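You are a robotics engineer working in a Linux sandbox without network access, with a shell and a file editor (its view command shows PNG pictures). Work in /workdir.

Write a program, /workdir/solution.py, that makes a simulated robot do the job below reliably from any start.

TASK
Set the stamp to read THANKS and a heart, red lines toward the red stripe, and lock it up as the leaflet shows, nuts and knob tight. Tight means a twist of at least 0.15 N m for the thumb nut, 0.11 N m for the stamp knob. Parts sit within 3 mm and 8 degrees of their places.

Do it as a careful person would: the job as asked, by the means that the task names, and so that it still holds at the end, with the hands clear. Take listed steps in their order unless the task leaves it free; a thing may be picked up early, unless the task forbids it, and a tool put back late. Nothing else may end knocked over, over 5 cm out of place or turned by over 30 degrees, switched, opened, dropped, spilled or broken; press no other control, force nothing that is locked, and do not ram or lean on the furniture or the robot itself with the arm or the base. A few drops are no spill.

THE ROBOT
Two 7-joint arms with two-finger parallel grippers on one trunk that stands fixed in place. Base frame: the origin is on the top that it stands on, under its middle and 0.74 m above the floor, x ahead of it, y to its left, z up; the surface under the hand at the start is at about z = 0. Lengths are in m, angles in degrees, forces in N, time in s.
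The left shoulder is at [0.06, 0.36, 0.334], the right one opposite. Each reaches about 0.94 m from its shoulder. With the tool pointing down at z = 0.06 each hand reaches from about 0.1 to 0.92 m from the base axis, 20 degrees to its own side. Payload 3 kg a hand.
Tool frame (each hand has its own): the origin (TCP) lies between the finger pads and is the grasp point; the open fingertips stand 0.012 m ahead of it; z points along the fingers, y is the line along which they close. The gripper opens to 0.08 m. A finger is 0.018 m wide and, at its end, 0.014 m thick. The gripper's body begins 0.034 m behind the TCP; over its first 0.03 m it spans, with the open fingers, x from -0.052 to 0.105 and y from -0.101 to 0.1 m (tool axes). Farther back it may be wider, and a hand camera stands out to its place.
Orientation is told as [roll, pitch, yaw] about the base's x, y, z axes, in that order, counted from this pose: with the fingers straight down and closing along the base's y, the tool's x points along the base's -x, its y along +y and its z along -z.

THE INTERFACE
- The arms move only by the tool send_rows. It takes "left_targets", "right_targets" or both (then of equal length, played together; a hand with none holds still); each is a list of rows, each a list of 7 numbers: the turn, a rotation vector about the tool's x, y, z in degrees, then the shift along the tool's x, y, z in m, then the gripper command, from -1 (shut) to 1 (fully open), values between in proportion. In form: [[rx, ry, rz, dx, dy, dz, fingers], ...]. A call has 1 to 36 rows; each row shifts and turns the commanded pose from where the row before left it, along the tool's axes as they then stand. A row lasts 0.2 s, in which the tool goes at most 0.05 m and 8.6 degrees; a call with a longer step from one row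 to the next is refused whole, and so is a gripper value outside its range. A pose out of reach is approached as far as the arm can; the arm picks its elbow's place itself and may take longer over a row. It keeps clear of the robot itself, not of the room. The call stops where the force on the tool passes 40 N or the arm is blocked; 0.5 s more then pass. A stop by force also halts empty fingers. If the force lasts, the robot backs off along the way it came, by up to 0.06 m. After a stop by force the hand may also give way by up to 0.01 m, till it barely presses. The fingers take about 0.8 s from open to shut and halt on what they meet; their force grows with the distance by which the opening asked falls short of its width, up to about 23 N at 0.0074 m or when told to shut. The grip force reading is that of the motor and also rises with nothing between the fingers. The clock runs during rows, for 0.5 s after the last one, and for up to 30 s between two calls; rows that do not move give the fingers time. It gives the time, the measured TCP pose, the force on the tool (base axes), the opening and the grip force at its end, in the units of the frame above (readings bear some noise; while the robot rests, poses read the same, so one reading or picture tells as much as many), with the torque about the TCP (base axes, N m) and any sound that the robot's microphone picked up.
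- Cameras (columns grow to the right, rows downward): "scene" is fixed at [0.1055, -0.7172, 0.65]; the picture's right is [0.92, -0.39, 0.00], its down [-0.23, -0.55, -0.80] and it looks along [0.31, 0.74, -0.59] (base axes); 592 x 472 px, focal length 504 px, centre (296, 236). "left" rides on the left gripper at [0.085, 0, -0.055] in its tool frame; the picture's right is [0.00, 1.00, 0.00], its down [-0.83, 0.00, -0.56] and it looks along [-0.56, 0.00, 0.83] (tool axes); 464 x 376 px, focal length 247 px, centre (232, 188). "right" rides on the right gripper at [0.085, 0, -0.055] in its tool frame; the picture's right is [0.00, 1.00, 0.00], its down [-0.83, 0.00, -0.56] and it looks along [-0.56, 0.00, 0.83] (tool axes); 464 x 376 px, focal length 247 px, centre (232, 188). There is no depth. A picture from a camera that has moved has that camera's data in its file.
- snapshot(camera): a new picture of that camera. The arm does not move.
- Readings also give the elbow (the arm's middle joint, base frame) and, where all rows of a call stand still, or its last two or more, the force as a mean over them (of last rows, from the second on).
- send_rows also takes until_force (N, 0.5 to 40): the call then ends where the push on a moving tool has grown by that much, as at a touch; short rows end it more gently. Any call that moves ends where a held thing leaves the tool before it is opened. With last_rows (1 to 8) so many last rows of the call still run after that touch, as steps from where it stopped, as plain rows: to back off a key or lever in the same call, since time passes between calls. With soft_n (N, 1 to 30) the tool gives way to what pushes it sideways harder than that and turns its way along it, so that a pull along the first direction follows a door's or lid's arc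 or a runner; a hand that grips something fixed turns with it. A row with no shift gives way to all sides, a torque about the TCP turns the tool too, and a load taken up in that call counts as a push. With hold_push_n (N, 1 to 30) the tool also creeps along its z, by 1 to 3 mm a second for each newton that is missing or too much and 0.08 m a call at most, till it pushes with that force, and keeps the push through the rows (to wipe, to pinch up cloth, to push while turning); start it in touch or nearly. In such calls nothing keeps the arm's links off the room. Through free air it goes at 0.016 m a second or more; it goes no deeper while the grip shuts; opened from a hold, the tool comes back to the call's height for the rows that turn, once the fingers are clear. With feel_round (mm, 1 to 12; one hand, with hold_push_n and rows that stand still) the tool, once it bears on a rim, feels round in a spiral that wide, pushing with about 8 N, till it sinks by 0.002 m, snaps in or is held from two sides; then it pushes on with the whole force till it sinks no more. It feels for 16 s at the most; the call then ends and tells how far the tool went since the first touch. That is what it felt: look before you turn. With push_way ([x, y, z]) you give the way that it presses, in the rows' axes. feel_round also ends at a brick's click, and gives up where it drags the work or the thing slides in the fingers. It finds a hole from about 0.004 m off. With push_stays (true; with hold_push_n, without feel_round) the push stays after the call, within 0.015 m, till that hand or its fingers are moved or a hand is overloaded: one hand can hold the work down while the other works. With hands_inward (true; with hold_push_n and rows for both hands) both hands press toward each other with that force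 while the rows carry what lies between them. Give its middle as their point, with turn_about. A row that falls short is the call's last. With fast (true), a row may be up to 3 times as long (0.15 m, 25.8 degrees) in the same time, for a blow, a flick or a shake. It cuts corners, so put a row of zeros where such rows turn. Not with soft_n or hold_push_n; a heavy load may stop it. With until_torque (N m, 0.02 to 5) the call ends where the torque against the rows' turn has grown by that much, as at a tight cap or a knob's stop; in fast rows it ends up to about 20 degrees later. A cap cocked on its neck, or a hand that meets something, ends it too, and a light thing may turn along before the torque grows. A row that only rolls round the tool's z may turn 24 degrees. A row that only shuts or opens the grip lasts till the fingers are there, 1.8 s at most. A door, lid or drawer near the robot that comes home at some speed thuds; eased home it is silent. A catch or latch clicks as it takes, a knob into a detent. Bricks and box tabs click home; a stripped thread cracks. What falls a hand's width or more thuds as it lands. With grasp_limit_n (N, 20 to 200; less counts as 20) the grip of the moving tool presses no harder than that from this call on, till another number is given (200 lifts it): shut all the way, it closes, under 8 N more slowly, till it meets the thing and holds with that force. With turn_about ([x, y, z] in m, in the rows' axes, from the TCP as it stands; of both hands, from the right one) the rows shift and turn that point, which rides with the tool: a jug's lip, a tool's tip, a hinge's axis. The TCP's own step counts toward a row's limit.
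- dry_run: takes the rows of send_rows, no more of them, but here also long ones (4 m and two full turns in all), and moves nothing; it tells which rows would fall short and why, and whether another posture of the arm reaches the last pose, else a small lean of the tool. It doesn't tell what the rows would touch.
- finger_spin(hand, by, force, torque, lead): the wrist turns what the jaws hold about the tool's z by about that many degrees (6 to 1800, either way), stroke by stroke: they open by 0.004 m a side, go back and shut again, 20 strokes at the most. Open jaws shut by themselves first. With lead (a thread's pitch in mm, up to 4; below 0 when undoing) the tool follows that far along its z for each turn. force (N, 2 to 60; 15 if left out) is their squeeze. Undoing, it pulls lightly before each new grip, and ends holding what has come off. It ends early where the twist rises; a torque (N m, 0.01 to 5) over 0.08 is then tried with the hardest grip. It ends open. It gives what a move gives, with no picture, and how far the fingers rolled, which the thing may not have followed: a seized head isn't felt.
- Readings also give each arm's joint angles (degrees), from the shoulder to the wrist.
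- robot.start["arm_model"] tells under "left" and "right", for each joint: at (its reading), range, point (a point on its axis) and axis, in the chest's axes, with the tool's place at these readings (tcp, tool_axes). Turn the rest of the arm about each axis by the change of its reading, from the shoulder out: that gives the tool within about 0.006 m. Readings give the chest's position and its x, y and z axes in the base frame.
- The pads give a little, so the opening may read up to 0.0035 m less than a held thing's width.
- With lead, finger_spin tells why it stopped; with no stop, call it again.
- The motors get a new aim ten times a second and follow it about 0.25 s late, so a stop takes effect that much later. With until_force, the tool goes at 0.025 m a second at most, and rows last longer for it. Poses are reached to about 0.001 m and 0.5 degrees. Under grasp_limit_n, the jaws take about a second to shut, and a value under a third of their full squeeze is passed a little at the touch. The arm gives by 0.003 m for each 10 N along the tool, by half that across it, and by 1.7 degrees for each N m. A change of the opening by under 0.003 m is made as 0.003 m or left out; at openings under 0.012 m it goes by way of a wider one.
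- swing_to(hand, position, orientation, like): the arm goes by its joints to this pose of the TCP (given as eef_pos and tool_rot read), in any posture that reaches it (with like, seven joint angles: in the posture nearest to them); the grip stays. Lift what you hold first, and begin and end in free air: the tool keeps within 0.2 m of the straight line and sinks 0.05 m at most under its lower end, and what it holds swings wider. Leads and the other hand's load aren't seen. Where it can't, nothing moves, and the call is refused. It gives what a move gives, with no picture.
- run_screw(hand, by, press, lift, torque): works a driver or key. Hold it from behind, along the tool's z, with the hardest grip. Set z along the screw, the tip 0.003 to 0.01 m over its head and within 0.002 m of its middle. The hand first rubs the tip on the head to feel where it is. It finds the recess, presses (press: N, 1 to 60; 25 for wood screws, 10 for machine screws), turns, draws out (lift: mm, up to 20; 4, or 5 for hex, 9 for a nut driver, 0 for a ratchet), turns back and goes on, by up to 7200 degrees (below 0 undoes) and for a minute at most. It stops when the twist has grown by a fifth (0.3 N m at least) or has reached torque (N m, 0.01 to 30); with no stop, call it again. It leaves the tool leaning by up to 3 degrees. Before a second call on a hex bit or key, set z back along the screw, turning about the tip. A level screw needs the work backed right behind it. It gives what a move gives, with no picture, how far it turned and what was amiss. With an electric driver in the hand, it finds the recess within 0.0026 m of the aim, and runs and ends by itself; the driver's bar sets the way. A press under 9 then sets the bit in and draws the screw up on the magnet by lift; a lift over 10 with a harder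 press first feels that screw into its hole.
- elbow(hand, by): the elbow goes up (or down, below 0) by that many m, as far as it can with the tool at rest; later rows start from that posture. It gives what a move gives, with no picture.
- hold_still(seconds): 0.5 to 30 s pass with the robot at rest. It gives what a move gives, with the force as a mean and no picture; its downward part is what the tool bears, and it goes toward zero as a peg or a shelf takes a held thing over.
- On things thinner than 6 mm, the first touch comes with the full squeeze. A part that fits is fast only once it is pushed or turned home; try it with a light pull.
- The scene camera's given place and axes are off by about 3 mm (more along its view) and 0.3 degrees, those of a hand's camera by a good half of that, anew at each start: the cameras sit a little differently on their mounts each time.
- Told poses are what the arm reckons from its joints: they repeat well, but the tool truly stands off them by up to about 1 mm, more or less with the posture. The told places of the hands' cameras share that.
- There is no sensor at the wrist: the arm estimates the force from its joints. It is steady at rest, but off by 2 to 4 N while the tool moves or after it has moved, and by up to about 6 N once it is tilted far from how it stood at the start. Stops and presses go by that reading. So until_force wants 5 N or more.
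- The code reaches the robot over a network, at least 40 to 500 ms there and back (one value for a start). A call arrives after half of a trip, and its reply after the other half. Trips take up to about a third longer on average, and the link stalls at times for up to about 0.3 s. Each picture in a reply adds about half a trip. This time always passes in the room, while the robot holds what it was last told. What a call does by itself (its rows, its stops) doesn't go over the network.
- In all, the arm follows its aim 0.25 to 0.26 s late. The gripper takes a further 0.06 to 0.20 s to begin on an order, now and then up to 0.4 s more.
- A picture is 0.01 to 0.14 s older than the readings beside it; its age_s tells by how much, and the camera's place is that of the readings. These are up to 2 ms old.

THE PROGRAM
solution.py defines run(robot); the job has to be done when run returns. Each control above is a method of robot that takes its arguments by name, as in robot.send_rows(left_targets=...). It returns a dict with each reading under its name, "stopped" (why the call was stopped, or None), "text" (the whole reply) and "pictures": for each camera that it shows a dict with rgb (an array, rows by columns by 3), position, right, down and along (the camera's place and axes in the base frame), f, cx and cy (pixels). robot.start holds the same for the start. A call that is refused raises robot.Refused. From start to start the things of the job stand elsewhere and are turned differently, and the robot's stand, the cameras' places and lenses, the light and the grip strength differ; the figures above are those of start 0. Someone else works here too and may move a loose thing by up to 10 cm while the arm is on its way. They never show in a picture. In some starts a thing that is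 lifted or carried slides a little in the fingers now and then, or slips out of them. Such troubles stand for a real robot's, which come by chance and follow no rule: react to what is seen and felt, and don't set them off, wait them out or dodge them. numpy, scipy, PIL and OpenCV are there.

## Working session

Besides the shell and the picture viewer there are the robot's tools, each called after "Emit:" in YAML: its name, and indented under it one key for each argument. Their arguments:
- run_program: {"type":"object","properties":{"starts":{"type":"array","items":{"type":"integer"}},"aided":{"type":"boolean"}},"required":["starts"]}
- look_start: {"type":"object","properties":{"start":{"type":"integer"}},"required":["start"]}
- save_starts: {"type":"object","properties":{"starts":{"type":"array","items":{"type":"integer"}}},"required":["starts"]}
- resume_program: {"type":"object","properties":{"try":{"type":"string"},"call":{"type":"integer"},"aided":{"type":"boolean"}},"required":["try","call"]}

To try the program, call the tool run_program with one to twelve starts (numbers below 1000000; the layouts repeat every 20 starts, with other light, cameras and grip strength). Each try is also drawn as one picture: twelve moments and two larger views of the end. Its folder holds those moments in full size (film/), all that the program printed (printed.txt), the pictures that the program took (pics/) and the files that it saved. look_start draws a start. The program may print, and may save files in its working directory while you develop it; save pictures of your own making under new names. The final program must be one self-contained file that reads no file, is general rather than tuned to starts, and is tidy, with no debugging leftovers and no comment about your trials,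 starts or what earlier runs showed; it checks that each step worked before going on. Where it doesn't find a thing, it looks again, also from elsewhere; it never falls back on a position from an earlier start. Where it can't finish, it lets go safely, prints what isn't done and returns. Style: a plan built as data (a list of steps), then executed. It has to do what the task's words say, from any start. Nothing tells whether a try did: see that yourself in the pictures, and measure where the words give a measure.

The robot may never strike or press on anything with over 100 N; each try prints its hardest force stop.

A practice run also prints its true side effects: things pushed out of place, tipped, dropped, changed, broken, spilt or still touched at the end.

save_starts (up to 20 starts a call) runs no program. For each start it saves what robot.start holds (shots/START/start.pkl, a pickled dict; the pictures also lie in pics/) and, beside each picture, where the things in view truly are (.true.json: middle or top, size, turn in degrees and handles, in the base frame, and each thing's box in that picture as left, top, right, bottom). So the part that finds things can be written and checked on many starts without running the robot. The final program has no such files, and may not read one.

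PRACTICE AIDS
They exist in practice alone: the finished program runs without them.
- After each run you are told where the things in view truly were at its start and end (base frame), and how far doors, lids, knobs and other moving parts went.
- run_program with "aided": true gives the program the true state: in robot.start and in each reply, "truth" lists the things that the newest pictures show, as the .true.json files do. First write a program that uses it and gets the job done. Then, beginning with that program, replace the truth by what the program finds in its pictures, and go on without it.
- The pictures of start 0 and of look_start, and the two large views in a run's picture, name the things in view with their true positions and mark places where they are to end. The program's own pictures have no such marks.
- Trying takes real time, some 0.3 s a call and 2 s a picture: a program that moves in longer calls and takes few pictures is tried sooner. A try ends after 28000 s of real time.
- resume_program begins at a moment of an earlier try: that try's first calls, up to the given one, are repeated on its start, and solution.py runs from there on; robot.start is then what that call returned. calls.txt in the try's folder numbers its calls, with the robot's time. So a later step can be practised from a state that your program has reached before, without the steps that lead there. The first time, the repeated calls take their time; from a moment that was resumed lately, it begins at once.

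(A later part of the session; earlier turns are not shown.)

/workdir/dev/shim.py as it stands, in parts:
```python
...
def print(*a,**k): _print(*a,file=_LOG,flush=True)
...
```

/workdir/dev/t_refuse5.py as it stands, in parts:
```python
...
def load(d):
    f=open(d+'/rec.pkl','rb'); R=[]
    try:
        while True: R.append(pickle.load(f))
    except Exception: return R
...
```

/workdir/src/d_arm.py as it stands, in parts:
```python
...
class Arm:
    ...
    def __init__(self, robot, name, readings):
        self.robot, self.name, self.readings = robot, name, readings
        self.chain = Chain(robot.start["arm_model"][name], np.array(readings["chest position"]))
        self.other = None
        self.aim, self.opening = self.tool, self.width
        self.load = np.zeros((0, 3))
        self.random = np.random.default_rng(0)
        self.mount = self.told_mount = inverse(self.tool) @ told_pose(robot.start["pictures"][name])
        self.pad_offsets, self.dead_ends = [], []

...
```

Emit:
run_program:
  starts: [200,201,202,203,204,205,206,207,208,209,210,211]
  aided: false

```text
start 200: the program ran to its end; ended at 1123 s after 350 calls; force stops 0; side effects: none; picture: runs/031_start200/film.png
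truly, at the start (base frame, m): letter k block middle [0.409, 0.352, 0.021], turned -124.0 degrees; heart block middle [0.293, 0.149, 0.021], turned 91.0 degrees; letter a block middle [0.244, 0.28, 0.021], turned -72.0 degrees; letter s block middle [0.287, 0.031, 0.021], turned 21.0 degrees; letter t block middle [0.491, 0.211, 0.021], turned 7.0 degrees; letter n block middle [0.322, 0.367, 0.021], turned -148.0 degrees; letter h block middle [0.393, 0.267, 0.021], turned 133.0 degrees; locking plate middle [0.422, -0.222, 0.021], turned -117.0 degrees; thumb nut middle [0.353, -0.09, 0.013], turned 102.0 degrees; thumb nut middle [0.501, -0.27, 0.013], turned 41.0 degrees; stamp knob middle [0.327, -0.352, 0.021], turned -38.0 degrees; stamp leaflet middle [0.643, 0.01, 0.133], turned -90.0 degrees; stamp frame middle [0.403, 0.01, 0.029], turned -90.0 degrees; stamp parts board middle [0.373, 0.01, 0.008], turned -90.0 degrees; letter e block middle [0.458, 0.191, 0.021], turned -90.0 degrees; letter r block middle [0.318, 0.315, 0.021], turned 0.0 degrees
truly, at the end (base frame, m): letter k block middle [0.403, -0.011, 0.021], turned -90.0 degrees; heart block middle [0.403, -0.053, 0.021], turned -90.0 degrees; letter a block middle [0.403, 0.031, 0.021], turned -90.0 degrees; letter s block middle [0.403, -0.032, 0.021], turned -90.0 degrees; letter t block middle [0.403, 0.073, 0.021], turned -90.0 degrees; letter n block middle [0.403, 0.01, 0.021], turned -90.0 degrees; letter h block middle [0.403, 0.052, 0.021], turned -90.0 degrees; locking plate middle [0.403, 0.01, 0.044], turned -90.0 degrees; thumb nut middle [0.402, 0.098, 0.049], turned 80.0 degrees; thumb nut middle [0.403, -0.078, 0.049], turned 15.0 degrees; stamp knob middle [0.403, 0.01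, 0.066], turned 115.0 degrees; teal stitched napkin middle [0.336, 0.602, 0.001], its own corners [[0.468, 0.48, 0.001], [0.459, 0.724, 0.002], [0.213, 0.718, 0.001], [0.221, 0.474, 0.003]], 100% lying open; letter r block middle [0.318, 0.315, 0.021], turned 0.0 degrees
done: set the T block
done: set the H block
done: set the A block
done: set the N block
done: set the K block
done: set the S block
done: set the heart block
lay the plate over the studs: the right hand did not arrive: stopped in row 9 (right hand): the held thing left the tool; the commanded pose is now the measured one
done: lay the plate over the studs
done: tighten the left thumb nut
done: tighten the right thumb nut
done: tighten the knob

start 201: the program ran to its end; ended at 1112 s after 382 calls; force stops 0; side effects: none; picture: runs/031_start201/film.png
truly, at the start (base frame, m): letter k block middle [0.288, 0.146, 0.021], turned -100.0 degrees; heart block middle [0.26, 0.02, 0.021], turned 122.0 degrees; letter a block middle [0.328, 0.404, 0.015], turned -180.0 degrees; letter s block middle [0.192, -0.013, 0.021], turned -11.0 degrees; letter t block middle [0.313, 0.235, 0.021], turned 60.0 degrees; letter n block middle [0.297, 0.024, 0.021], turned 18.0 degrees; letter h block middle [0.183, 0.05, 0.021], turned -63.0 degrees; locking plate middle [0.372, -0.225, 0.02], turned -89.0 degrees; thumb nut middle [0.447, -0.248, 0.013], turned -129.0 degrees; thumb nut middle [0.299, -0.189, 0.013], turned -179.0 degrees; stamp knob middle [0.312, -0.313, 0.021], turned 132.0 degrees; letter e block middle [0.408, 0.191, 0.021], turned -90.0 degrees; stamp leaflet middle [0.593, 0.01, 0.133], turned -90.0 degrees; letter r block middle [0.268, 0.315, 0.021],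 turned 0.0 degrees; stamp frame middle [0.353, 0.01, 0.029], turned -90.0 degrees
truly, at the end (base frame, m): letter k block middle [0.352, -0.011, 0.021], turned -90.0 degrees; heart block middle [0.352, -0.053, 0.021], turned -90.0 degrees; letter a block middle [0.352, 0.032, 0.021], turned -90.0 degrees; letter s block middle [0.352, -0.032, 0.021], turned -90.0 degrees; letter t block middle [0.352, 0.074, 0.021], turned -89.0 degrees; letter n block middle [0.352, 0.01, 0.021], turned -90.0 degrees; letter h block middle [0.352, 0.053, 0.021], turned -90.0 degrees; locking plate middle [0.352, 0.011, 0.044], turned -90.0 degrees; thumb nut middle [0.353, -0.077, 0.049], turned -152.0 degrees; thumb nut middle [0.352, 0.099, 0.049], turned 104.0 degrees; stamp knob middle [0.352, 0.011, 0.066], turned 99.0 degrees; teal stitched napkin middle [0.286, 0.602, 0.001], its own corners [[0.418, 0.48, 0.001], [0.409, 0.724, 0.002], [0.163, 0.718, 0.001], [0.171, 0.474, 0.003]], 100% lying open
done: set the T block
done: set the H block
done: set the A block
done: set the N block
done: set the K block
done: set the S block
done: set the heart block
done: lay the plate over the studs
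done: tighten the left thumb nut
done: tighten the right thumb nut
done: tighten the knob

start 202: the program ran to its end; ended at 1115 s after 341 calls; force stops 0; side effects: none; picture: runs/031_start202/film.png
truly, at the start (base frame, m): letter k block middle [0.33, 0.317, 0.021], turned -47.0 degrees; heart block middle [0.3, 0.072, 0.021], turned 146.0 degrees; letter a block middle [0.247, -0.001, 0.021], turned -106.0 degrees; letter s block middle [0.28, -0.094, 0.021], turned -133.0 degrees; letter t block middle [0.441, -0.01, 0.021], turned 131.0 degrees; letter n block middle [0.385, 0.276, 0.021], turned 7.0 degrees; letter h block middle [0.199, 0.199, 0.021], turned 69.0 degrees; locking plate middle [0.295, -0.282, 0.014], turned 14.0 degrees; thumb nut middle [0.291, -0.17, 0.013], turned 108.0 degrees; thumb nut middle [0.481, -0.339, 0.013], turned -65.0 degrees; stamp knob middle [0.26, -0.439, 0.015], turned -133.0 degrees; stamp leaflet middle [0.602, -0.04, 0.133], turned -90.0 degrees; stamp frame middle [0.353, -0.04, 0.029], turned -90.0 degrees; letter e block middle [0.408, 0.141, 0.021], turned -90.0 degrees; stamp parts board middle [0.323, -0.04, 0.008], turned -90.0 degrees
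truly, at the end (base frame, m): letter k block middle [0.353, -0.06, 0.021], turned -90.0 degrees; heart block middle [0.353, -0.103, 0.021], turned -90.0 degrees; letter a block middle [0.353, -0.018, 0.021], turned -90.0 degrees; letter s block middle [0.353, -0.082, 0.021], turned -90.0 degrees; letter t block middle [0.353, 0.024, 0.021], turned -90.0 degrees; letter n block middle [0.353, -0.039, 0.021], turned -90.0 degrees; letter h block middle [0.353, 0.003, 0.021], turned -90.0 degrees; locking plate middle [0.353, -0.039, 0.044], turned -90.0 degrees; thumb nut middle [0.353, 0.049, 0.049], turned 87.0 degrees; thumb nut middle [0.353, -0.127, 0.049], turned -180.0 degrees; stamp knob middle [0.353, -0.039, 0.066], turned 114.0 degrees; teal stitched napkin middle [0.286, 0.552, 0.001], its own corners [[0.418, 0.43, 0.001], [0.409, 0.674, 0.002], [0.162, 0.668, 0.001], [0.171, 0.424, 0.003]], 100% lying open
done: set the T block
done: set the H block
done: set the A block
done: set the N block
done: set the K block
done: set the S block
done: set the heart block
done: lay the plate over the studs
done: tighten the left thumb nut
done: tighten the right thumb nut
done: tighten the knob

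start 203: the program ran to its end; ended at 1151 s after 364 calls; force stops 0; side effects: none; picture: runs/031_start203/film.png
truly, at the start (base frame, m): letter k block middle [0.172, 0.142, 0.021], turned 4.0 degrees; heart block middle [0.302, 0.243, 0.021], turned -107.0 degrees; letter a block middle [0.201, 0.073, 0.021], turned 176.0 degrees; letter s block middle [0.256, 0.056, 0.021], turned 119.0 degrees; letter t block middle [0.407, -0.045, 0.021], turned 71.0 degrees; letter n block middle [0.323, 0.186, 0.021], turned 131.0 degrees; letter h block middle [0.248, 0.114, 0.021], turned -38.0 degrees; locking plate middle [0.377, -0.294, 0.02], turned -112.0 degrees; thumb nut middle [0.332, -0.434, 0.007], turned -148.0 degrees; thumb nut middle [0.292, -0.171, 0.013], turned 39.0 degrees; stamp knob middle [0.281, -0.343, 0.021], turned -151.0 degrees; stamp leaflet middle [0.593, -0.04, 0.133], turned -90.0 degrees; letter e block middle [0.408, 0.141, 0.021], turned -90.0 degrees; stamp frame middle [0.353, -0.04, 0.029], turned -90.0 degrees; stamp parts board middle [0.323, -0.04, 0.008], turned -90.0 degrees
truly, at the end (base frame, m): letter k block middle [0.353, -0.06, 0.021], turned -90.0 degrees; heart block middle [0.353, -0.103, 0.021], turned -90.0 degrees; letter a block middle [0.353, -0.018, 0.021], turned -90.0 degrees; letter s block middle [0.353, -0.082, 0.021], turned -90.0 degrees; letter t block middle [0.352, 0.024, 0.021], turned -90.0 degrees; letter n block middle [0.353, -0.039, 0.021], turned -89.0 degrees; letter h block middle [0.352, 0.003, 0.021], turned -90.0 degrees; locking plate middle [0.353, -0.039, 0.044], turned -90.0 degrees; thumb nut middle [0.353, -0.127, 0.049], turned -169.0 degrees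; thumb nut middle [0.352, 0.049, 0.049], turned 23.0 degrees; stamp knob middle [0.353, -0.039, 0.066], turned -153.0 degrees; teal stitched napkin middle [0.286, 0.552, 0.001], its own corners [[0.418, 0.43, 0.001], [0.409, 0.674, 0.002], [0.162, 0.668, 0.001], [0.171, 0.424, 0.003]], 100% lying open
done: set the T block
done: set the H block
done: set the A block
done: set the N block
set the K block: the block is no longer where it was
done: set the K block
done: set the S block
done: set the heart block
done: lay the plate over the studs
done: tighten the left thumb nut
done: tighten the right thumb nut
done: tighten the knob

start 204: the program ran to its end; ended at 1056 s after 356 calls; force stops 0; side effects: none; picture: runs/031_start204/film.png
truly, at the start (base frame, m): letter k block middle [0.412, 0.338, 0.021], turned -75.0 degrees; heart block middle [0.212, 0.219, 0.021], turned -142.0 degrees; letter a block middle [0.289, 0.339, 0.021], turned -38.0 degrees; letter s block middle [0.294, 0.083, 0.021], turned 24.0 degrees; letter t block middle [0.461, -0.028, 0.021], turned -152.0 degrees; letter n block middle [0.198, 0.035, 0.021], turned -98.0 degrees; letter h block middle [0.172, -0.025, 0.021], turned 80.0 degrees; locking plate middle [0.428, -0.338, 0.022], turned 34.0 degrees; thumb nut middle [0.278, -0.225, 0.013], turned -90.0 degrees; thumb nut middle [0.298, -0.294, 0.013], turned -12.0 degrees; stamp knob middle [0.278, -0.355, 0.028], turned -90.0 degrees; stamp leaflet middle [0.593, -0.04, 0.133], turned -90.0 degrees; letter e block middle [0.408, 0.141, 0.021], turned -90.0 degrees; stamp frame middle [0.353, -0.04, 0.029], turned -90.0 degrees; stamp parts board middle [0.323, -0.04, 0.008], turned -90.0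 degrees; letter r block middle [0.268, 0.265, 0.021], turned 0.0 degrees
truly, at the end (base frame, m): letter k block middle [0.352, -0.06, 0.021], turned -90.0 degrees; heart block middle [0.352, -0.102, 0.021], turned -90.0 degrees; letter a block middle [0.352, -0.018, 0.021], turned -90.0 degrees; letter s block middle [0.352, -0.081, 0.021], turned -90.0 degrees; letter t block middle [0.353, 0.024, 0.021], turned -90.0 degrees; letter n block middle [0.352, -0.039, 0.021], turned -90.0 degrees; letter h block middle [0.352, 0.003, 0.021], turned -90.0 degrees; locking plate middle [0.353, -0.039, 0.044], turned 90.0 degrees; thumb nut middle [0.353, 0.049, 0.049], turned -113.0 degrees; thumb nut middle [0.352, -0.127, 0.049], turned -39.0 degrees; stamp knob middle [0.353, -0.039, 0.066], turned -179.0 degrees; teal stitched napkin middle [0.286, 0.552, 0.001], its own corners [[0.418, 0.43, 0.001], [0.409, 0.674, 0.002], [0.162, 0.668, 0.001], [0.171, 0.424, 0.003]], 100% lying open
done: set the T block
done: set the H block
done: set the A block
done: set the N block
done: set the K block
done: set the S block
done: set the heart block
done: lay the plate over the studs
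done: tighten the left thumb nut
done: tighten the right thumb nut
done: tighten the knob

start 205: the program ran to its end; ended at 1056 s after 351 calls; force stops 0; side effects: none; picture: runs/031_start205/film.png
truly, at the start (base frame, m): letter k block middle [0.25, 0.315, 0.021], turned -178.0 degrees; heart block middle [0.426, 0.343, 0.021], turned -17.0 degrees; letter a block middle [0.333, 0.255, 0.021], turned 62.0 degrees; letter s block middle [0.251, 0.036, 0.021], turned 145.0 degrees; letter t block middle [0.436, 0.231, 0.021], turned 5.0 degrees; letter n block middle [0.34, -0.012, 0.021], turned 0.0 degrees; letter h block middle [0.254, 0.22, 0.021], turned 103.0 degrees; locking plate middle [0.33, -0.15, 0.014], turned 1.0 degrees; thumb nut middle [0.382, -0.283, 0.013], turned 10.0 degrees; thumb nut middle [0.539, -0.249, 0.011], turned -86.0 degrees; stamp knob middle [0.343, -0.078, 0.021], turned 137.0 degrees; stamp leaflet middle [0.643, 0.01, 0.133], turned -90.0 degrees; stamp frame middle [0.403, 0.01, 0.029], turned -90.0 degrees; stamp parts board middle [0.373, 0.01, 0.008], turned -90.0 degrees; letter r block middle [0.318, 0.315, 0.021], turned 0.0 degrees; letter e block middle [0.458, 0.191, 0.021], turned -90.0 degrees
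truly, at the end (base frame, m): letter k block middle [0.402, -0.01, 0.021], turned -90.0 degrees; heart block middle [0.402, -0.052, 0.021], turned -90.0 degrees; letter a block middle [0.402, 0.032, 0.021], turned -90.0 degrees; letter s block middle [0.402, -0.031, 0.021], turned -90.0 degrees; letter t block middle [0.403, 0.074, 0.021], turned -90.0 degrees; letter n block middle [0.402, 0.011, 0.021], turned -90.0 degrees; letter h block middle [0.403, 0.053, 0.021], turned -90.0 degrees; locking plate middle [0.402, 0.011, 0.044], turned -90.0 degrees; thumb nut middle [0.402, -0.078, 0.049], turned -12.0 degrees; thumb nut middle [0.403, 0.098, 0.049], turned -88.0 degrees; stamp knob middle [0.402, 0.011, 0.066], turned -159.0 degrees; teal stitched napkin middle [0.336, 0.602, 0.001], its own corners [[0.468, 0.48, 0.001], [0.459, 0.724, 0.002], [0.213, 0.718, 0.001], [0.221, 0.474, 0.003]], 100% lying open; letter r block middle [0.318, 0.315, 0.021], turned 0.0 degrees
done: set the T block
done: set the H block
done: set the A block
done: set the N block
done: set the K block
done: set the S block
done: set the heart block
done: lay the plate over the studs
done: tighten the left thumb nut
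done: tighten the right thumb nut
done: tighten the knob

start 206: the program ran to its end; ended at 1008 s after 341 calls; force stops 0; side effects: none; picture: runs/031_start206/film.png
truly, at the start (base frame, m): letter k block middle [0.191, 0.083, 0.021], turned -87.0 degrees; heart block middle [0.371, 0.193, 0.021], turned 29.0 degrees; letter a block middle [0.29, 0.122, 0.021], turned -74.0 degrees; letter s block middle [0.21, -0.066, 0.021], turned 176.0 degrees; letter t block middle [0.422, 0.009, 0.021], turned -149.0 degrees; letter n block middle [0.197, 0.199, 0.021], turned 81.0 degrees; letter h block middle [0.301, 0.371, 0.015], turned -61.0 degrees; locking plate middle [0.429, -0.374, 0.014], turned -110.0 degrees; thumb nut middle [0.315, -0.302, 0.013], turned -2.0 degrees; thumb nut middle [0.275, -0.243, 0.013], turned -38.0 degrees; stamp knob middle [0.329, -0.37, 0.021], turned -118.0 degrees; letter e block middle [0.408, 0.141, 0.021], turned -90.0 degrees; stamp leaflet middle [0.593, -0.04, 0.133], turned -90.0 degrees; letter r block middle [0.268, 0.265, 0.021], turned 0.0 degrees; stamp frame middle [0.353, -0.04, 0.029], turned -90.0 degrees; stamp parts board middle [0.323, -0.04, 0.008], turned -90.0 degrees
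truly, at the end (base frame, m): heart block middle [0.352, -0.102, 0.021], turned -90.0 degrees; letter a block middle [0.352, -0.018, 0.021], turned -90.0 degrees; letter s block middle [0.352, -0.081, 0.021], turned -90.0 degrees; letter t block middle [0.352, 0.024, 0.021], turned -90.0 degrees; letter n block middle [0.352, -0.039, 0.021], turned -90.0 degrees; letter h block middle [0.352, 0.003, 0.021], turned -90.0 degrees; locking plate middle [0.352, -0.038, 0.044], turned -90.0 degrees; thumb nut middle [0.352, -0.127, 0.049], turned -21.0 degrees; thumb nut middle [0.352, 0.049, 0.049], turned -48.0 degrees; stamp knob middle [0.352, -0.038, 0.066], turned 70.0 degrees; teal stitched napkin middle [0.286, 0.552, 0.001], its own corners [[0.418, 0.43, 0.001], [0.409, 0.674, 0.002], [0.163, 0.668, 0.001], [0.171, 0.424, 0.003]], 100% lying open
done: set the T block
done: set the H block
done: set the A block
done: set the N block
done: set the K block
done: set the S block
done: set the heart block
done: lay the plate over the studs
done: tighten the left thumb nut
done: tighten the right thumb nut
done: tighten the knob

start 207: the program ran to its end; ended at 1028 s after 335 calls; force stops 0; side effects: none; picture: runs/031_start207/film.png
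truly, at the start (base frame, m): letter k block middle [0.357, 0.338, 0.021], turned 106.0 degrees; heart block middle [0.314, 0.279, 0.021], turned 158.0 degrees; letter a block middle [0.269, 0.124, 0.021], turned -133.0 degrees; letter s block middle [0.192, -0.043, 0.021], turned -6.0 degrees; letter t block middle [0.446, 0.152, 0.021], turned 157.0 degrees; letter n block middle [0.244, 0.082, 0.021], turned -66.0 degrees; letter h block middle [0.303, -0.016, 0.021], turned 69.0 degrees; locking plate middle [0.398, -0.235, 0.024], turned -90.0 degrees; thumb nut middle [0.35, -0.355, 0.013], turned 136.0 degrees; thumb nut middle [0.307, -0.32, 0.013], turned -86.0 degrees; stamp knob middle [0.341, -0.237, 0.021], turned -87.0 degrees; stamp leaflet middle [0.593, 0.01, 0.133], turned -90.0 degrees; letter e block middle [0.408, 0.191, 0.021], turned -90.0 degrees; stamp frame middle [0.353, 0.01, 0.029], turned -90.0 degrees; letter r block middle [0.268, 0.315, 0.021], turned 0.0 degrees; stamp parts board middle [0.323, 0.01, 0.008], turned -90.0 degrees
truly, at the end (base frame, m): letter k block middle [0.352, -0.01, 0.021], turned -90.0 degrees; heart block middle [0.352, -0.052, 0.021], turned -90.0 degrees; letter a block middle [0.352, 0.032, 0.021], turned -90.0 degrees; letter s block middle [0.352, -0.031, 0.021], turned -90.0 degrees; letter t block middle [0.352, 0.074, 0.021], turned -90.0 degrees; letter n block middle [0.352, 0.011, 0.021], turned -90.0 degrees; letter h block middle [0.352, 0.053, 0.021], turned -90.0 degrees; locking plate middle [0.352, 0.011, 0.044], turned -90.0 degrees; thumb nut middle [0.352, -0.077, 0.049], turned 114.0 degrees; thumb nut middle [0.352, 0.099, 0.049], turned -107.0 degrees; stamp knob middle [0.352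, 0.011, 0.066], turned 115.0 degrees; teal stitched napkin middle [0.286, 0.602, 0.001], its own corners [[0.418, 0.48, 0.001], [0.409, 0.724, 0.002], [0.163, 0.718, 0.001], [0.171, 0.474, 0.003]], 100% lying open
done: set the T block
done: set the H block
done: set the A block
done: set the N block
done: set the K block
done: set the S block
done: set the heart block
done: lay the plate over the studs
done: tighten the left thumb nut
done: tighten the right thumb nut
done: tighten the knob

start 208: the program ran to its end; ended at 1185 s after 417 calls; force stops 0; side effects: none; picture: runs/031_start208/film.png
truly, at the start (base frame, m): letter k block middle [0.271, 0.277, 0.021], turned -46.0 degrees; heart block middle [0.237, 0.346, 0.021], turned -96.0 degrees; letter a block middle [0.245, 0.417, 0.021], turned -100.0 degrees; letter s block middle [0.219, 0.105, 0.021], turned 74.0 degrees; letter t block middle [0.472, 0.212, 0.021], turned -76.0 degrees; letter n block middle [0.281, 0.314, 0.021], turned 0.0 degrees; letter h block middle [0.253, 0.194, 0.021], turned 134.0 degrees; locking plate middle [0.405, -0.279, 0.012], turned -179.0 degrees; thumb nut middle [0.49, -0.125, 0.013], turned 20.0 degrees; thumb nut middle [0.398, -0.209, 0.013], turned 144.0 degrees; stamp knob middle [0.501, -0.18, 0.021], turned 130.0 degrees; stamp leaflet middle [0.643, 0.11, 0.133], turned -90.0 degrees; stamp frame middle [0.403, 0.11, 0.029], turned -90.0 degrees; letter r block middle [0.318, 0.415, 0.021], turned 0.0 degrees; stamp parts board middle [0.373, 0.11, 0.008], turned -90.0 degrees; letter e block middle [0.458, 0.291, 0.021], turned -90.0 degrees
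truly, at the end (base frame, m): letter k block middle [0.403, 0.088, 0.021], turned -90.0 degrees; heart block middle [0.403, 0.046, 0.021], turned -90.0 degrees; letter a block middle [0.404, 0.13, 0.021], turned -90.0 degrees; letter s block middle [0.403, 0.067, 0.021], turned -91.0 degrees; letter t block middle [0.404, 0.172, 0.021], turned -90.0 degrees; letter n block middle [0.404, 0.109, 0.021], turned -90.0 degrees; letter h block middle [0.404, 0.151, 0.021], turned -90.0 degrees; locking plate middle [0.403, 0.109, 0.044], turned 90.0 degrees; thumb nut middle [0.404, 0.197, 0.049], turned 1.0 degrees; thumb nut middle [0.403, 0.021, 0.049], turned 122.0 degrees; stamp knob middle [0.403, 0.109, 0.066], turned 113.0 degrees; teal stitched napkin middle [0.336, 0.702, 0.001], its own corners [[0.468, 0.58, 0.001], [0.459, 0.824, 0.002], [0.213, 0.818, 0.001], [0.221, 0.574, 0.003]], 100% lying open; letter r block middle [0.318, 0.415, 0.021], turned 0.0 degrees
done: set the T block
done: set the H block
done: set the A block
done: set the N block
done: set the K block
done: set the S block
done: set the heart block
done: lay the plate over the studs
done: tighten the left thumb nut
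done: tighten the right thumb nut
done: tighten the knob

start 209: the program ran to its end; ended at 1324 s after 455 calls; force stops 0; side effects: none; picture: runs/031_start209/film.png
truly, at the start (base frame, m): letter k block middle [0.368, 0.518, 0.009], turned 33.0 degrees; heart block middle [0.333, 0.528, 0.009], turned 130.0 degrees; letter a block middle [0.461, 0.426, 0.021], turned 47.0 degrees; letter s block middle [0.454, 0.5, 0.015], turned -144.0 degrees; letter t block middle [0.477, 0.176, 0.021], turned -77.0 degrees; letter n block middle [0.258, 0.163, 0.021], turned 51.0 degrees; letter h block middle [0.27, 0.037, 0.021], turned -11.0 degrees; locking plate middle [0.323, -0.126, 0.014], turned -4.0 degrees; thumb nut middle [0.328, 0.005, 0.013], turned -118.0 degrees; thumb nut middle [0.377, -0.275, 0.01], turned -53.0 degrees; stamp knob middle [0.507, -0.208, 0.021], turned -137.0 degrees; letter e block middle [0.458, 0.291, 0.021], turned -90.0 degrees; stamp leaflet middle [0.643, 0.11, 0.133], turned -90.0 degrees; letter r block middle [0.318, 0.415, 0.021], turned 0.0 degrees; stamp frame middle [0.403, 0.11, 0.029], turned -90.0 degrees; teal stitched napkin middle [0.336, 0.702, 0.001], its own corners [[0.468, 0.58, 0.001], [0.459, 0.824, 0.002], [0.213, 0.818, 0.001], [0.221, 0.574, 0.003]], 100% lying open
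truly, at the end (base frame, m): letter k block middle [0.403, 0.088, 0.021], turned -90.0 degrees; heart block middle [0.402, 0.046, 0.021], turned -90.0 degrees; letter a block middle [0.402, 0.13, 0.021], turned -90.0 degrees; letter s block middle [0.402, 0.067, 0.021], turned -90.0 degrees; letter t block middle [0.403, 0.172, 0.021], turned -90.0 degrees; letter h block middle [0.402, 0.151, 0.021], turned -90.0 degrees; locking plate middle [0.402, 0.109, 0.044], turned -90.0 degrees; thumb nut middle [0.403, 0.197, 0.049], turned -133.0 degrees; thumb nut middle [0.402, 0.021, 0.049], turned 0.0 degrees; stamp knob middle [0.402, 0.109, 0.066], turned 65.0 degrees; teal stitched napkin middle [0.336, 0.702, 0.001], its own corners [[0.468, 0.58, 0.001], [0.459, 0.824, 0.002], [0.213, 0.818, 0.001], [0.221, 0.574, 0.003]], 100% lying open; letter r block middle [0.318, 0.415, 0.021], turned 0.0 degrees
done: set the T block
done: set the H block
done: set the A block
set the N block: the block is no longer where it was
set the N block: the right hand did not arrive: stopped in row 7 (right hand): the held thing left the tool; the commanded pose is now the measured one
done: set the N block
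done: set the K block
done: set the S block
done: set the heart block
done: lay the plate over the studs
done: tighten the left thumb nut
done: tighten the right thumb nut
done: tighten the knob

start 210: the program ran to its end; ended at 1036 s after 345 calls; force stops 0; side effects: none; picture: runs/031_start210/film.png
truly, at the start (base frame, m): letter k block middle [0.378, 0.271, 0.021], turned 69.0 degrees; heart block middle [0.331, 0.17, 0.021], turned 63.0 degrees; letter a block middle [0.283, 0.241, 0.021], turned -60.0 degrees; letter s block middle [0.308, 0.12, 0.021], turned 146.0 degrees; letter t block middle [0.5, 0.04, 0.021], turned 160.0 degrees; letter n block middle [0.276, 0.301, 0.021], turned 10.0 degrees; letter h block middle [0.385, 0.382, 0.021], turned 162.0 degrees; locking plate middle [0.448, -0.235, 0.024], turned -90.0 degrees; thumb nut middle [0.325, -0.158, 0.013], turned -119.0 degrees; thumb nut middle [0.422, -0.368, 0.013], turned 7.0 degrees; stamp knob middle [0.358, -0.228, 0.021], turned 67.0 degrees; stamp leaflet middle [0.644, 0.025, 0.133], turned -90.0 degrees; stamp frame middle [0.403, 0.01, 0.029], turned -90.0 degrees; letter r block middle [0.318, 0.315, 0.021], turned 0.0 degrees; stamp parts board middle [0.373, 0.01, 0.008], turned -90.0 degrees; letter e block middle [0.458, 0.191, 0.021], turned -90.0 degrees
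truly, at the end (base frame, m): heart block middle [0.402, -0.053, 0.021], turned -90.0 degrees; letter a block middle [0.403, 0.031, 0.021], turned -90.0 degrees; letter t block middle [0.403, 0.074, 0.021], turned -90.0 degrees; letter n block middle [0.403, 0.01, 0.021], turned -90.0 degrees; letter h block middle [0.403, 0.052, 0.021], turned -90.0 degrees; locking plate middle [0.402, 0.01, 0.044], turned -90.0 degrees; thumb nut middle [0.403, 0.098, 0.049], turned -134.0 degrees; thumb nut middle [0.402, -0.078, 0.049], turned -17.0 degrees; stamp knob middle [0.402, 0.01, 0.066], turned 86.0 degrees; teal stitched napkin middle [0.336, 0.602, 0.001], its own corners [[0.468, 0.48, 0.001], [0.459, 0.724, 0.002], [0.213, 0.718, 0.001], [0.221, 0.474, 0.003]], 100% lying open; letter r block middle [0.318, 0.315, 0.021], turned 0.0 degrees
done: set the T block
done: set the H block
done: set the A block
done: set the N block
done: set the K block
done: set the S block
done: set the heart block
done: lay the plate over the studs
done: tighten the left thumb nut
done: tighten the right thumb nut
done: tighten the knob

start 211: the program ran to its end; ended at 1265 s after 415 calls; force stops 0; side effects: none; picture: runs/031_start211/film.png
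truly, at the start (base frame, m): letter k block middle [0.216, 0.223, 0.021], turned -134.0 degrees; heart block middle [0.226, -0.051, 0.021], turned 14.0 degrees; letter a block middle [0.305, 0.099, 0.021], turned -152.0 degrees; letter s block middle [0.41, 0.316, 0.021], turned 154.0 degrees; letter t block middle [0.426, -0.056, 0.021], turned -9.0 degrees; letter n block middle [0.302, 0.167, 0.021], turned 6.0 degrees; letter h block middle [0.392, 0.228, 0.021], turned 14.0 degrees; locking plate middle [0.43, -0.372, 0.014], turned -146.0 degrees; thumb nut middle [0.308, -0.241, 0.013], turned -14.0 degrees; thumb nut middle [0.336, -0.328, 0.013], turned 35.0 degrees; stamp knob middle [0.274, -0.403, 0.021], turned -121.0 degrees; stamp leaflet middle [0.597, -0.035, 0.133], turned -89.0 degrees; letter e block middle [0.408, 0.141, 0.021], turned -90.0 degrees; stamp frame middle [0.353, -0.04, 0.029], turned -90.0 degrees; letter r block middle [0.268, 0.265, 0.021], turned 0.0 degrees; stamp parts board middle [0.323, -0.04, 0.008], turned -90.0 degrees
truly, at the end (base frame, m): letter k block middle [0.352, -0.061, 0.021], turned -90.0 degrees; heart block middle [0.352, -0.103, 0.021], turned -90.0 degrees; letter a block middle [0.352, -0.019, 0.021], turned -90.0 degrees; letter s block middle [0.352, -0.082, 0.021], turned -90.0 degrees; letter t block middle [0.353, 0.024, 0.021], turned -90.0 degrees; letter n block middle [0.352, -0.04, 0.021], turned -90.0 degrees; letter h block middle [0.353, 0.002, 0.021], turned -90.0 degrees; locking plate middle [0.352, -0.04, 0.044], turned 90.0 degrees; thumb nut middle [0.353, 0.049, 0.049], turned -41.0 degrees; thumb nut middle [0.352, -0.127, 0.049], turned 16.0 degrees; stamp knob middle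 [0.352, -0.04, 0.066], turned 62.0 degrees; teal stitched napkin middle [0.286, 0.552, 0.001], its own corners [[0.418, 0.43, 0.001], [0.409, 0.674, 0.002], [0.163, 0.668, 0.001], [0.171, 0.424, 0.003]], 100% lying open
done: set the T block
done: set the H block
done: set the A block
done: set the N block
done: set the K block
done: set the S block
done: set the heart block
done: lay the plate over the studs
done: tighten the left thumb nut
done: tighten the right thumb nut
done: tighten the knob
```

View /workdir/runs/031_start210/film.png

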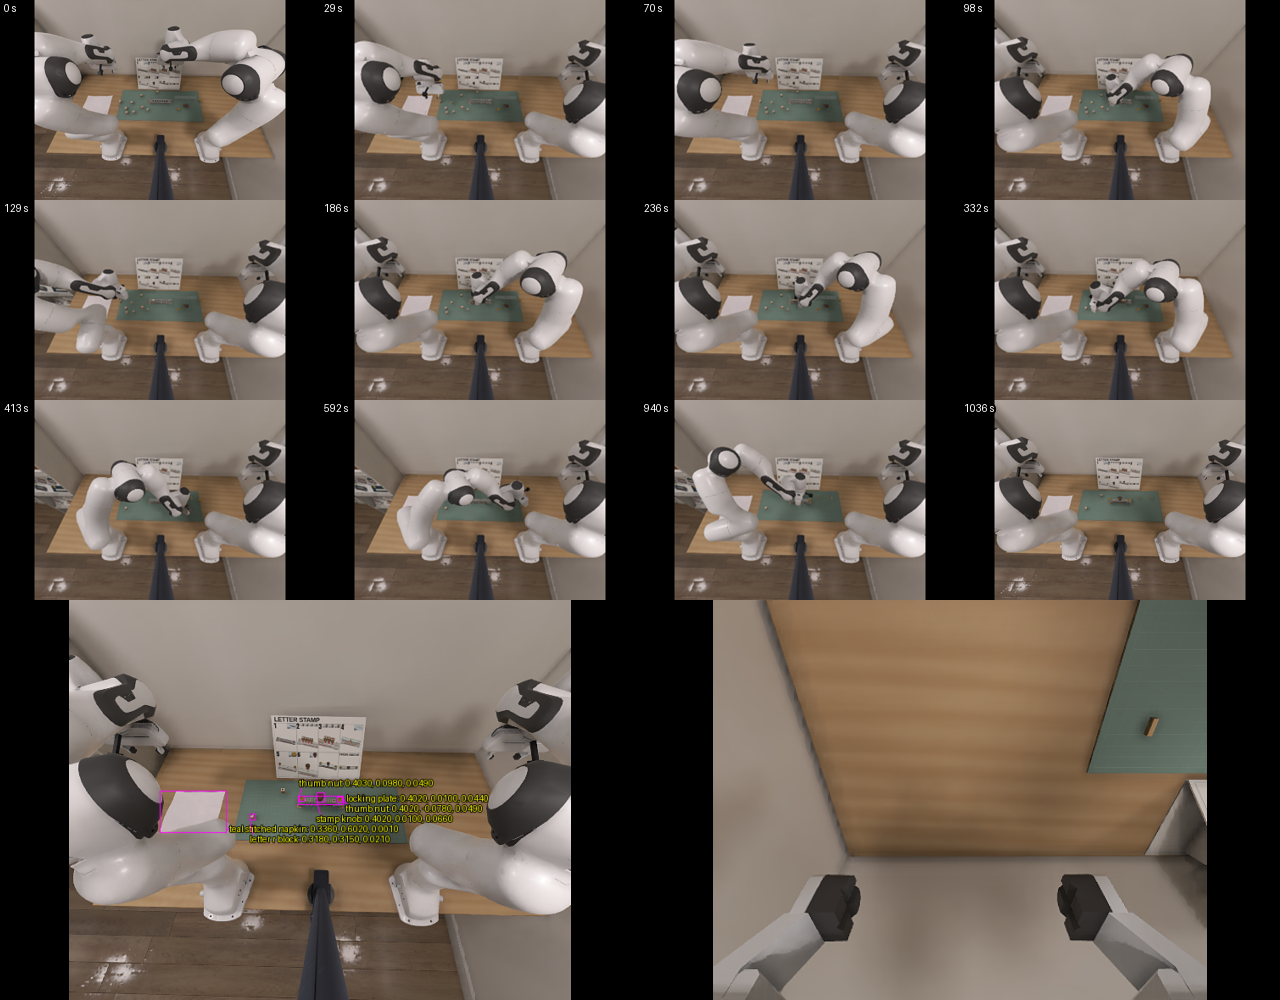

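```bash
cd /workdir; ls runs/031_start210 runs/031_start210/film; ls runs/031_start210/pics | tail -8; tail -12 runs/031_start210/calls.txt | cut -c1-220; cat dev/mont.py
```

```text
runs/031_start210:
calls.txt
film
film.png
pics
printed.txt
solution.py

runs/031_start210/film:
00_0s.png
01_29s.png
02_70s.png
03_98s.png
04_129s.png
05_186s.png
06_236s.png
07_332s.png
08_413s.png
09_592s.png
10_940s.png
11_1036s.png
372_left.json
372_left.png
375_left.json
375_left.png
378_left.json
378_left.png
393_left.json
393_left.png
333 870.8 s send_rows
334 872.0 s send_rows
335 873.0 s send_rows
336 940.3 s finger_spin
337 941.5 s send_rows
338 1005.0 s finger_spin
339 1006.1 s send_rows
340 1030.7 s finger_spin
341 1032.7 s send_rows
342 1034.0 s send_rows
343 1034.1 s snapshot
344 1036.3 s swing_to
import sys,cv2,numpy as np,os
# usage: mont.py out cols scale [crop x0,y0,x1,y1|-] files...
out,cols,sc,crop=sys.argv[1],int(sys.argv[2]),float(sys.argv[3]),sys.argv[4]
ims=[]
for f in sys.argv[5:]:
    im=cv2.imread(f)
    if crop!='-':
        x0,y0,x1,y1=map(int,crop.split(','));im=im[y0:y1,x0:x1]
    g=float(os.environ.get('G',1))
    im=np.clip(im.astype(float)*g,0,255).astype(np.uint8)
    im=cv2.resize(im,None,fx=sc,fy=sc,interpolation=cv2.INTER_CUBIC if sc>=1 else cv2.INTER_AREA)
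    cv2.putText(im,os.path.basename(f)[:-4],(4,14),0,0.45,(0,255,255),1)
    ims.append(im)
H=max(i.shape[0] for i in ims);W=max(i.shape[1] for i in ims)
ims=[cv2.copyMakeBorder(i,0,H-i.shape[0],0,W-i.shape[1],0) for i in ims]
while len(ims)%cols: ims.append(np.zeros_like(ims[0]))
cv2.imwrite(out,np.vstack([np.hstack(ims[i:i+cols]) for i in range(0,len(ims),cols)]))
```

```bash
cd /workdir && cat runs/031_start210/pics/393_left.json | head -30; cat > /tmp/endview.py <<'E'
import sys,glob,json,cv2,numpy as np,re
# top view of the stamp from the picture taken after the last block, and from the last picture
fr={200:(.403,.01),201:(.353,.01),202:(.353,-.04),203:(.353,-.04),204:(.353,-.04),205:(.403,.01),206:(.353,-.04),207:(.353,.01),208:(.403,.11),209:(.403,.11),210:(.403,.01),211:(.353,-.04)}
rows=[]
def top(f,c):
    j=json.load(open(f[:-4]+'.json'));im=cv2.imread(f)
    def g(*ks):
        for k in ks:
            if k in j: return np.array(j[k],float)
        raise KeyError(list(j))
    p,r,d,a=g('position'),g('right'),g('down'),g('along')
    u,v=np.meshgrid(np.linspace(.115,-.115,620),np.linspace(.03,-.03,160))
    P=np.stack([c[0]+v,c[1]+u,np.full_like(u,.036)],-1)-p
    z=P@a;x=j['cx']+j['f']*(P@r)/z;y=j['cy']+j['f']*(P@d)/z
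    ok=((x>0)&(x<im.shape[1])&(y>0)&(y<im.shape[0])&(z>0))
    return cv2.remap(im,x.astype('f4'),y.astype('f4'),cv2.INTER_CUBIC),ok[60:100,110:510].mean(),np.median(z)
for s,c in fr.items():
    fs=sorted(f for f in glob.glob(f'runs/031_start{s}/pics/*.png') if 'scene' not in f)
    good=[(f,)+top(f,c) for f in fs[-12:]]
    good=[g for g in good if g[2]>.95 and g[3]<.25]
    pair=[good[-1][1], good[-4][1] if len(good)>3 else good[0][1]]
    im=np.hstack(pair);im=np.clip(im*(200/np.percentile(im,97)),0,255).astype('u1')
    cv2.putText(im,str(s),(4,16),0,.6,(0,255,255),2);rows.append(im)
cv2.imwrite('/tmp/end_a.png',np.vstack(rows[:6]));cv2.imwrite('/tmp/end_b.png',np.vstack(rows[6:]))
E
python3 /tmp/endview.py
```

```text
{"position": [0.4206, 0.0932, 0.1846], "right": [0.9779, -0.2092, -0.0028], "down": [-0.1713, -0.8086, 0.5628], "along": [-0.1201, -0.5499, -0.8265], "f": 247.2, "cx": 232.0, "cy": 188.0, "age_s": 0.021}
```

View /tmp/end_a.png

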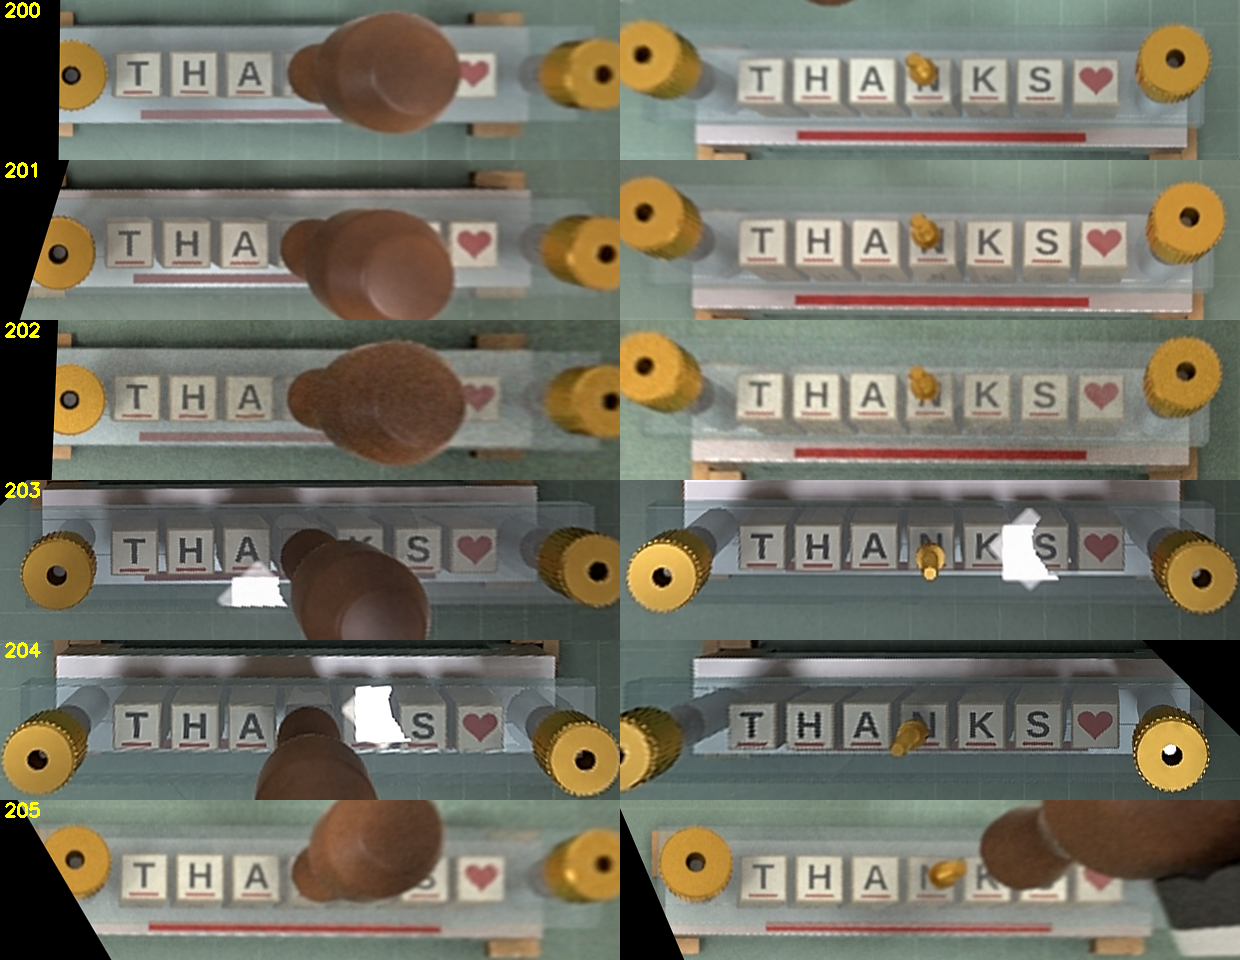

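View /tmp/end_b.png

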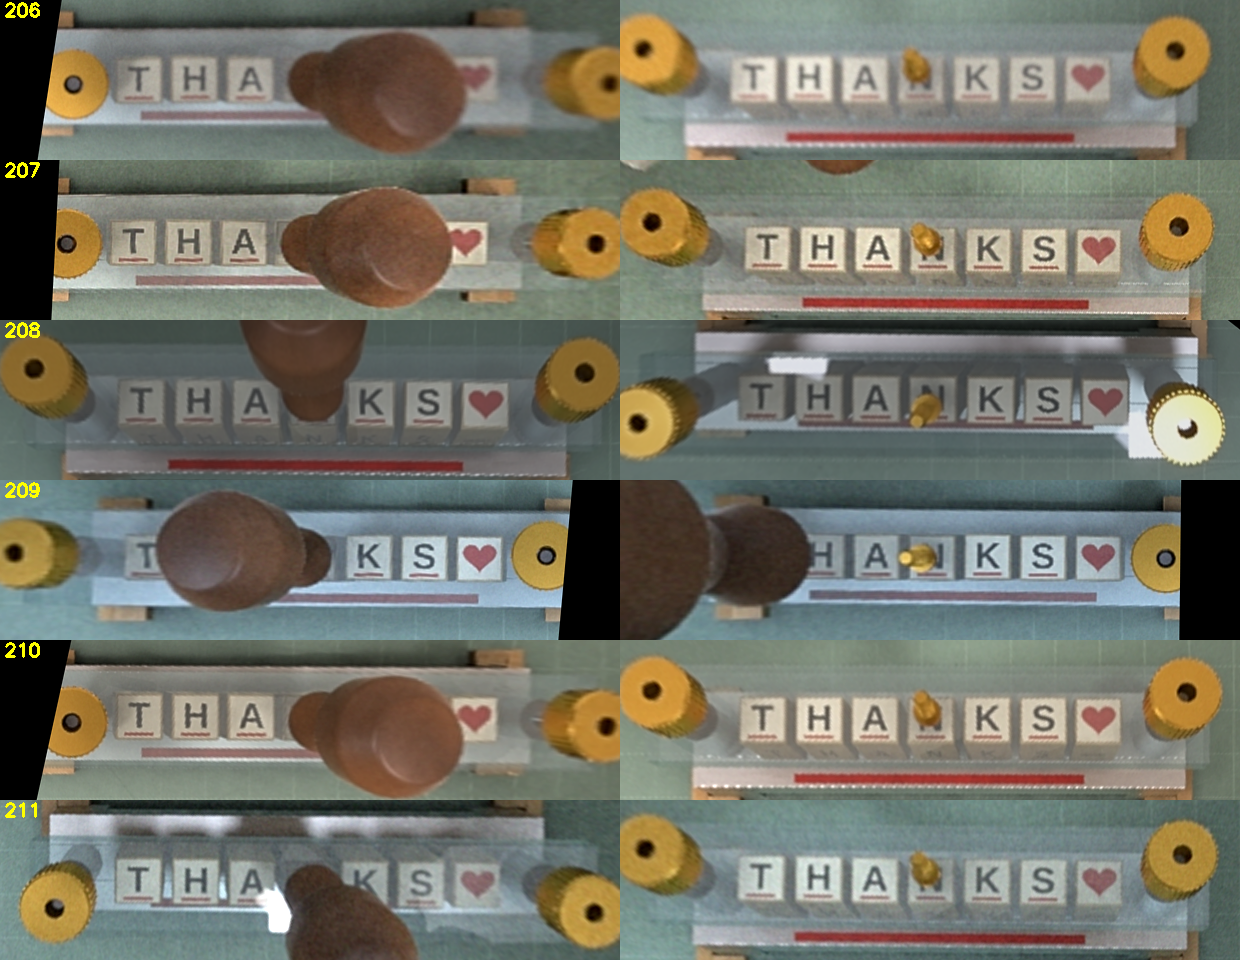

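```bash
cd /workdir; ls /tmp/*leaf* /workdir/*leaf* /workdir/dev/*leaf* 2>/dev/null; cat > /tmp/leaf.py <<'E'
import glob,json,cv2,numpy as np
best=[]
for s,c in {200:(.643,.01),201:(.593,.01),207:(.593,.01),205:(.643,.01),202:(.602,-.04),206:(.593,-.04)}.items():
    for f in glob.glob(f'runs/031_start{s}/pics/*.png'):
        if 'scene' in f: continue
        j=json.load(open(f[:-4]+'.json'));p,r,d,a=(np.array(j[k]) for k in('position','right','down','along'))
        P=np.array([[c[0],c[1]+y,z] for y in(-.19,.19) for z in(.02,.25)])-p
        z=P@a;x=j['cx']+j['f']*(P@r)/z;y=j['cy']+j['f']*(P@d)/z
        ok=((x>0)&(x<464)&(y>0)&(y<376)&(z>0)).sum()
        best.append((ok,-np.mean(z),f))
best.sort(reverse=True);print(best[:4])
E
python3 /tmp/leaf.py
```

```text
[(np.int64(2), np.float64(-0.16143429999999998), 'runs/031_start206/pics/027_left.png'), (np.int64(2), np.float64(-0.16257038), 'runs/031_start207/pics/054_right.png'), (np.int64(2), np.float64(-0.16274617), 'runs/031_start200/pics/028_left.png'), (np.int64(2), np.float64(-0.16302879), 'runs/031_start207/pics/045_right.png')]
```

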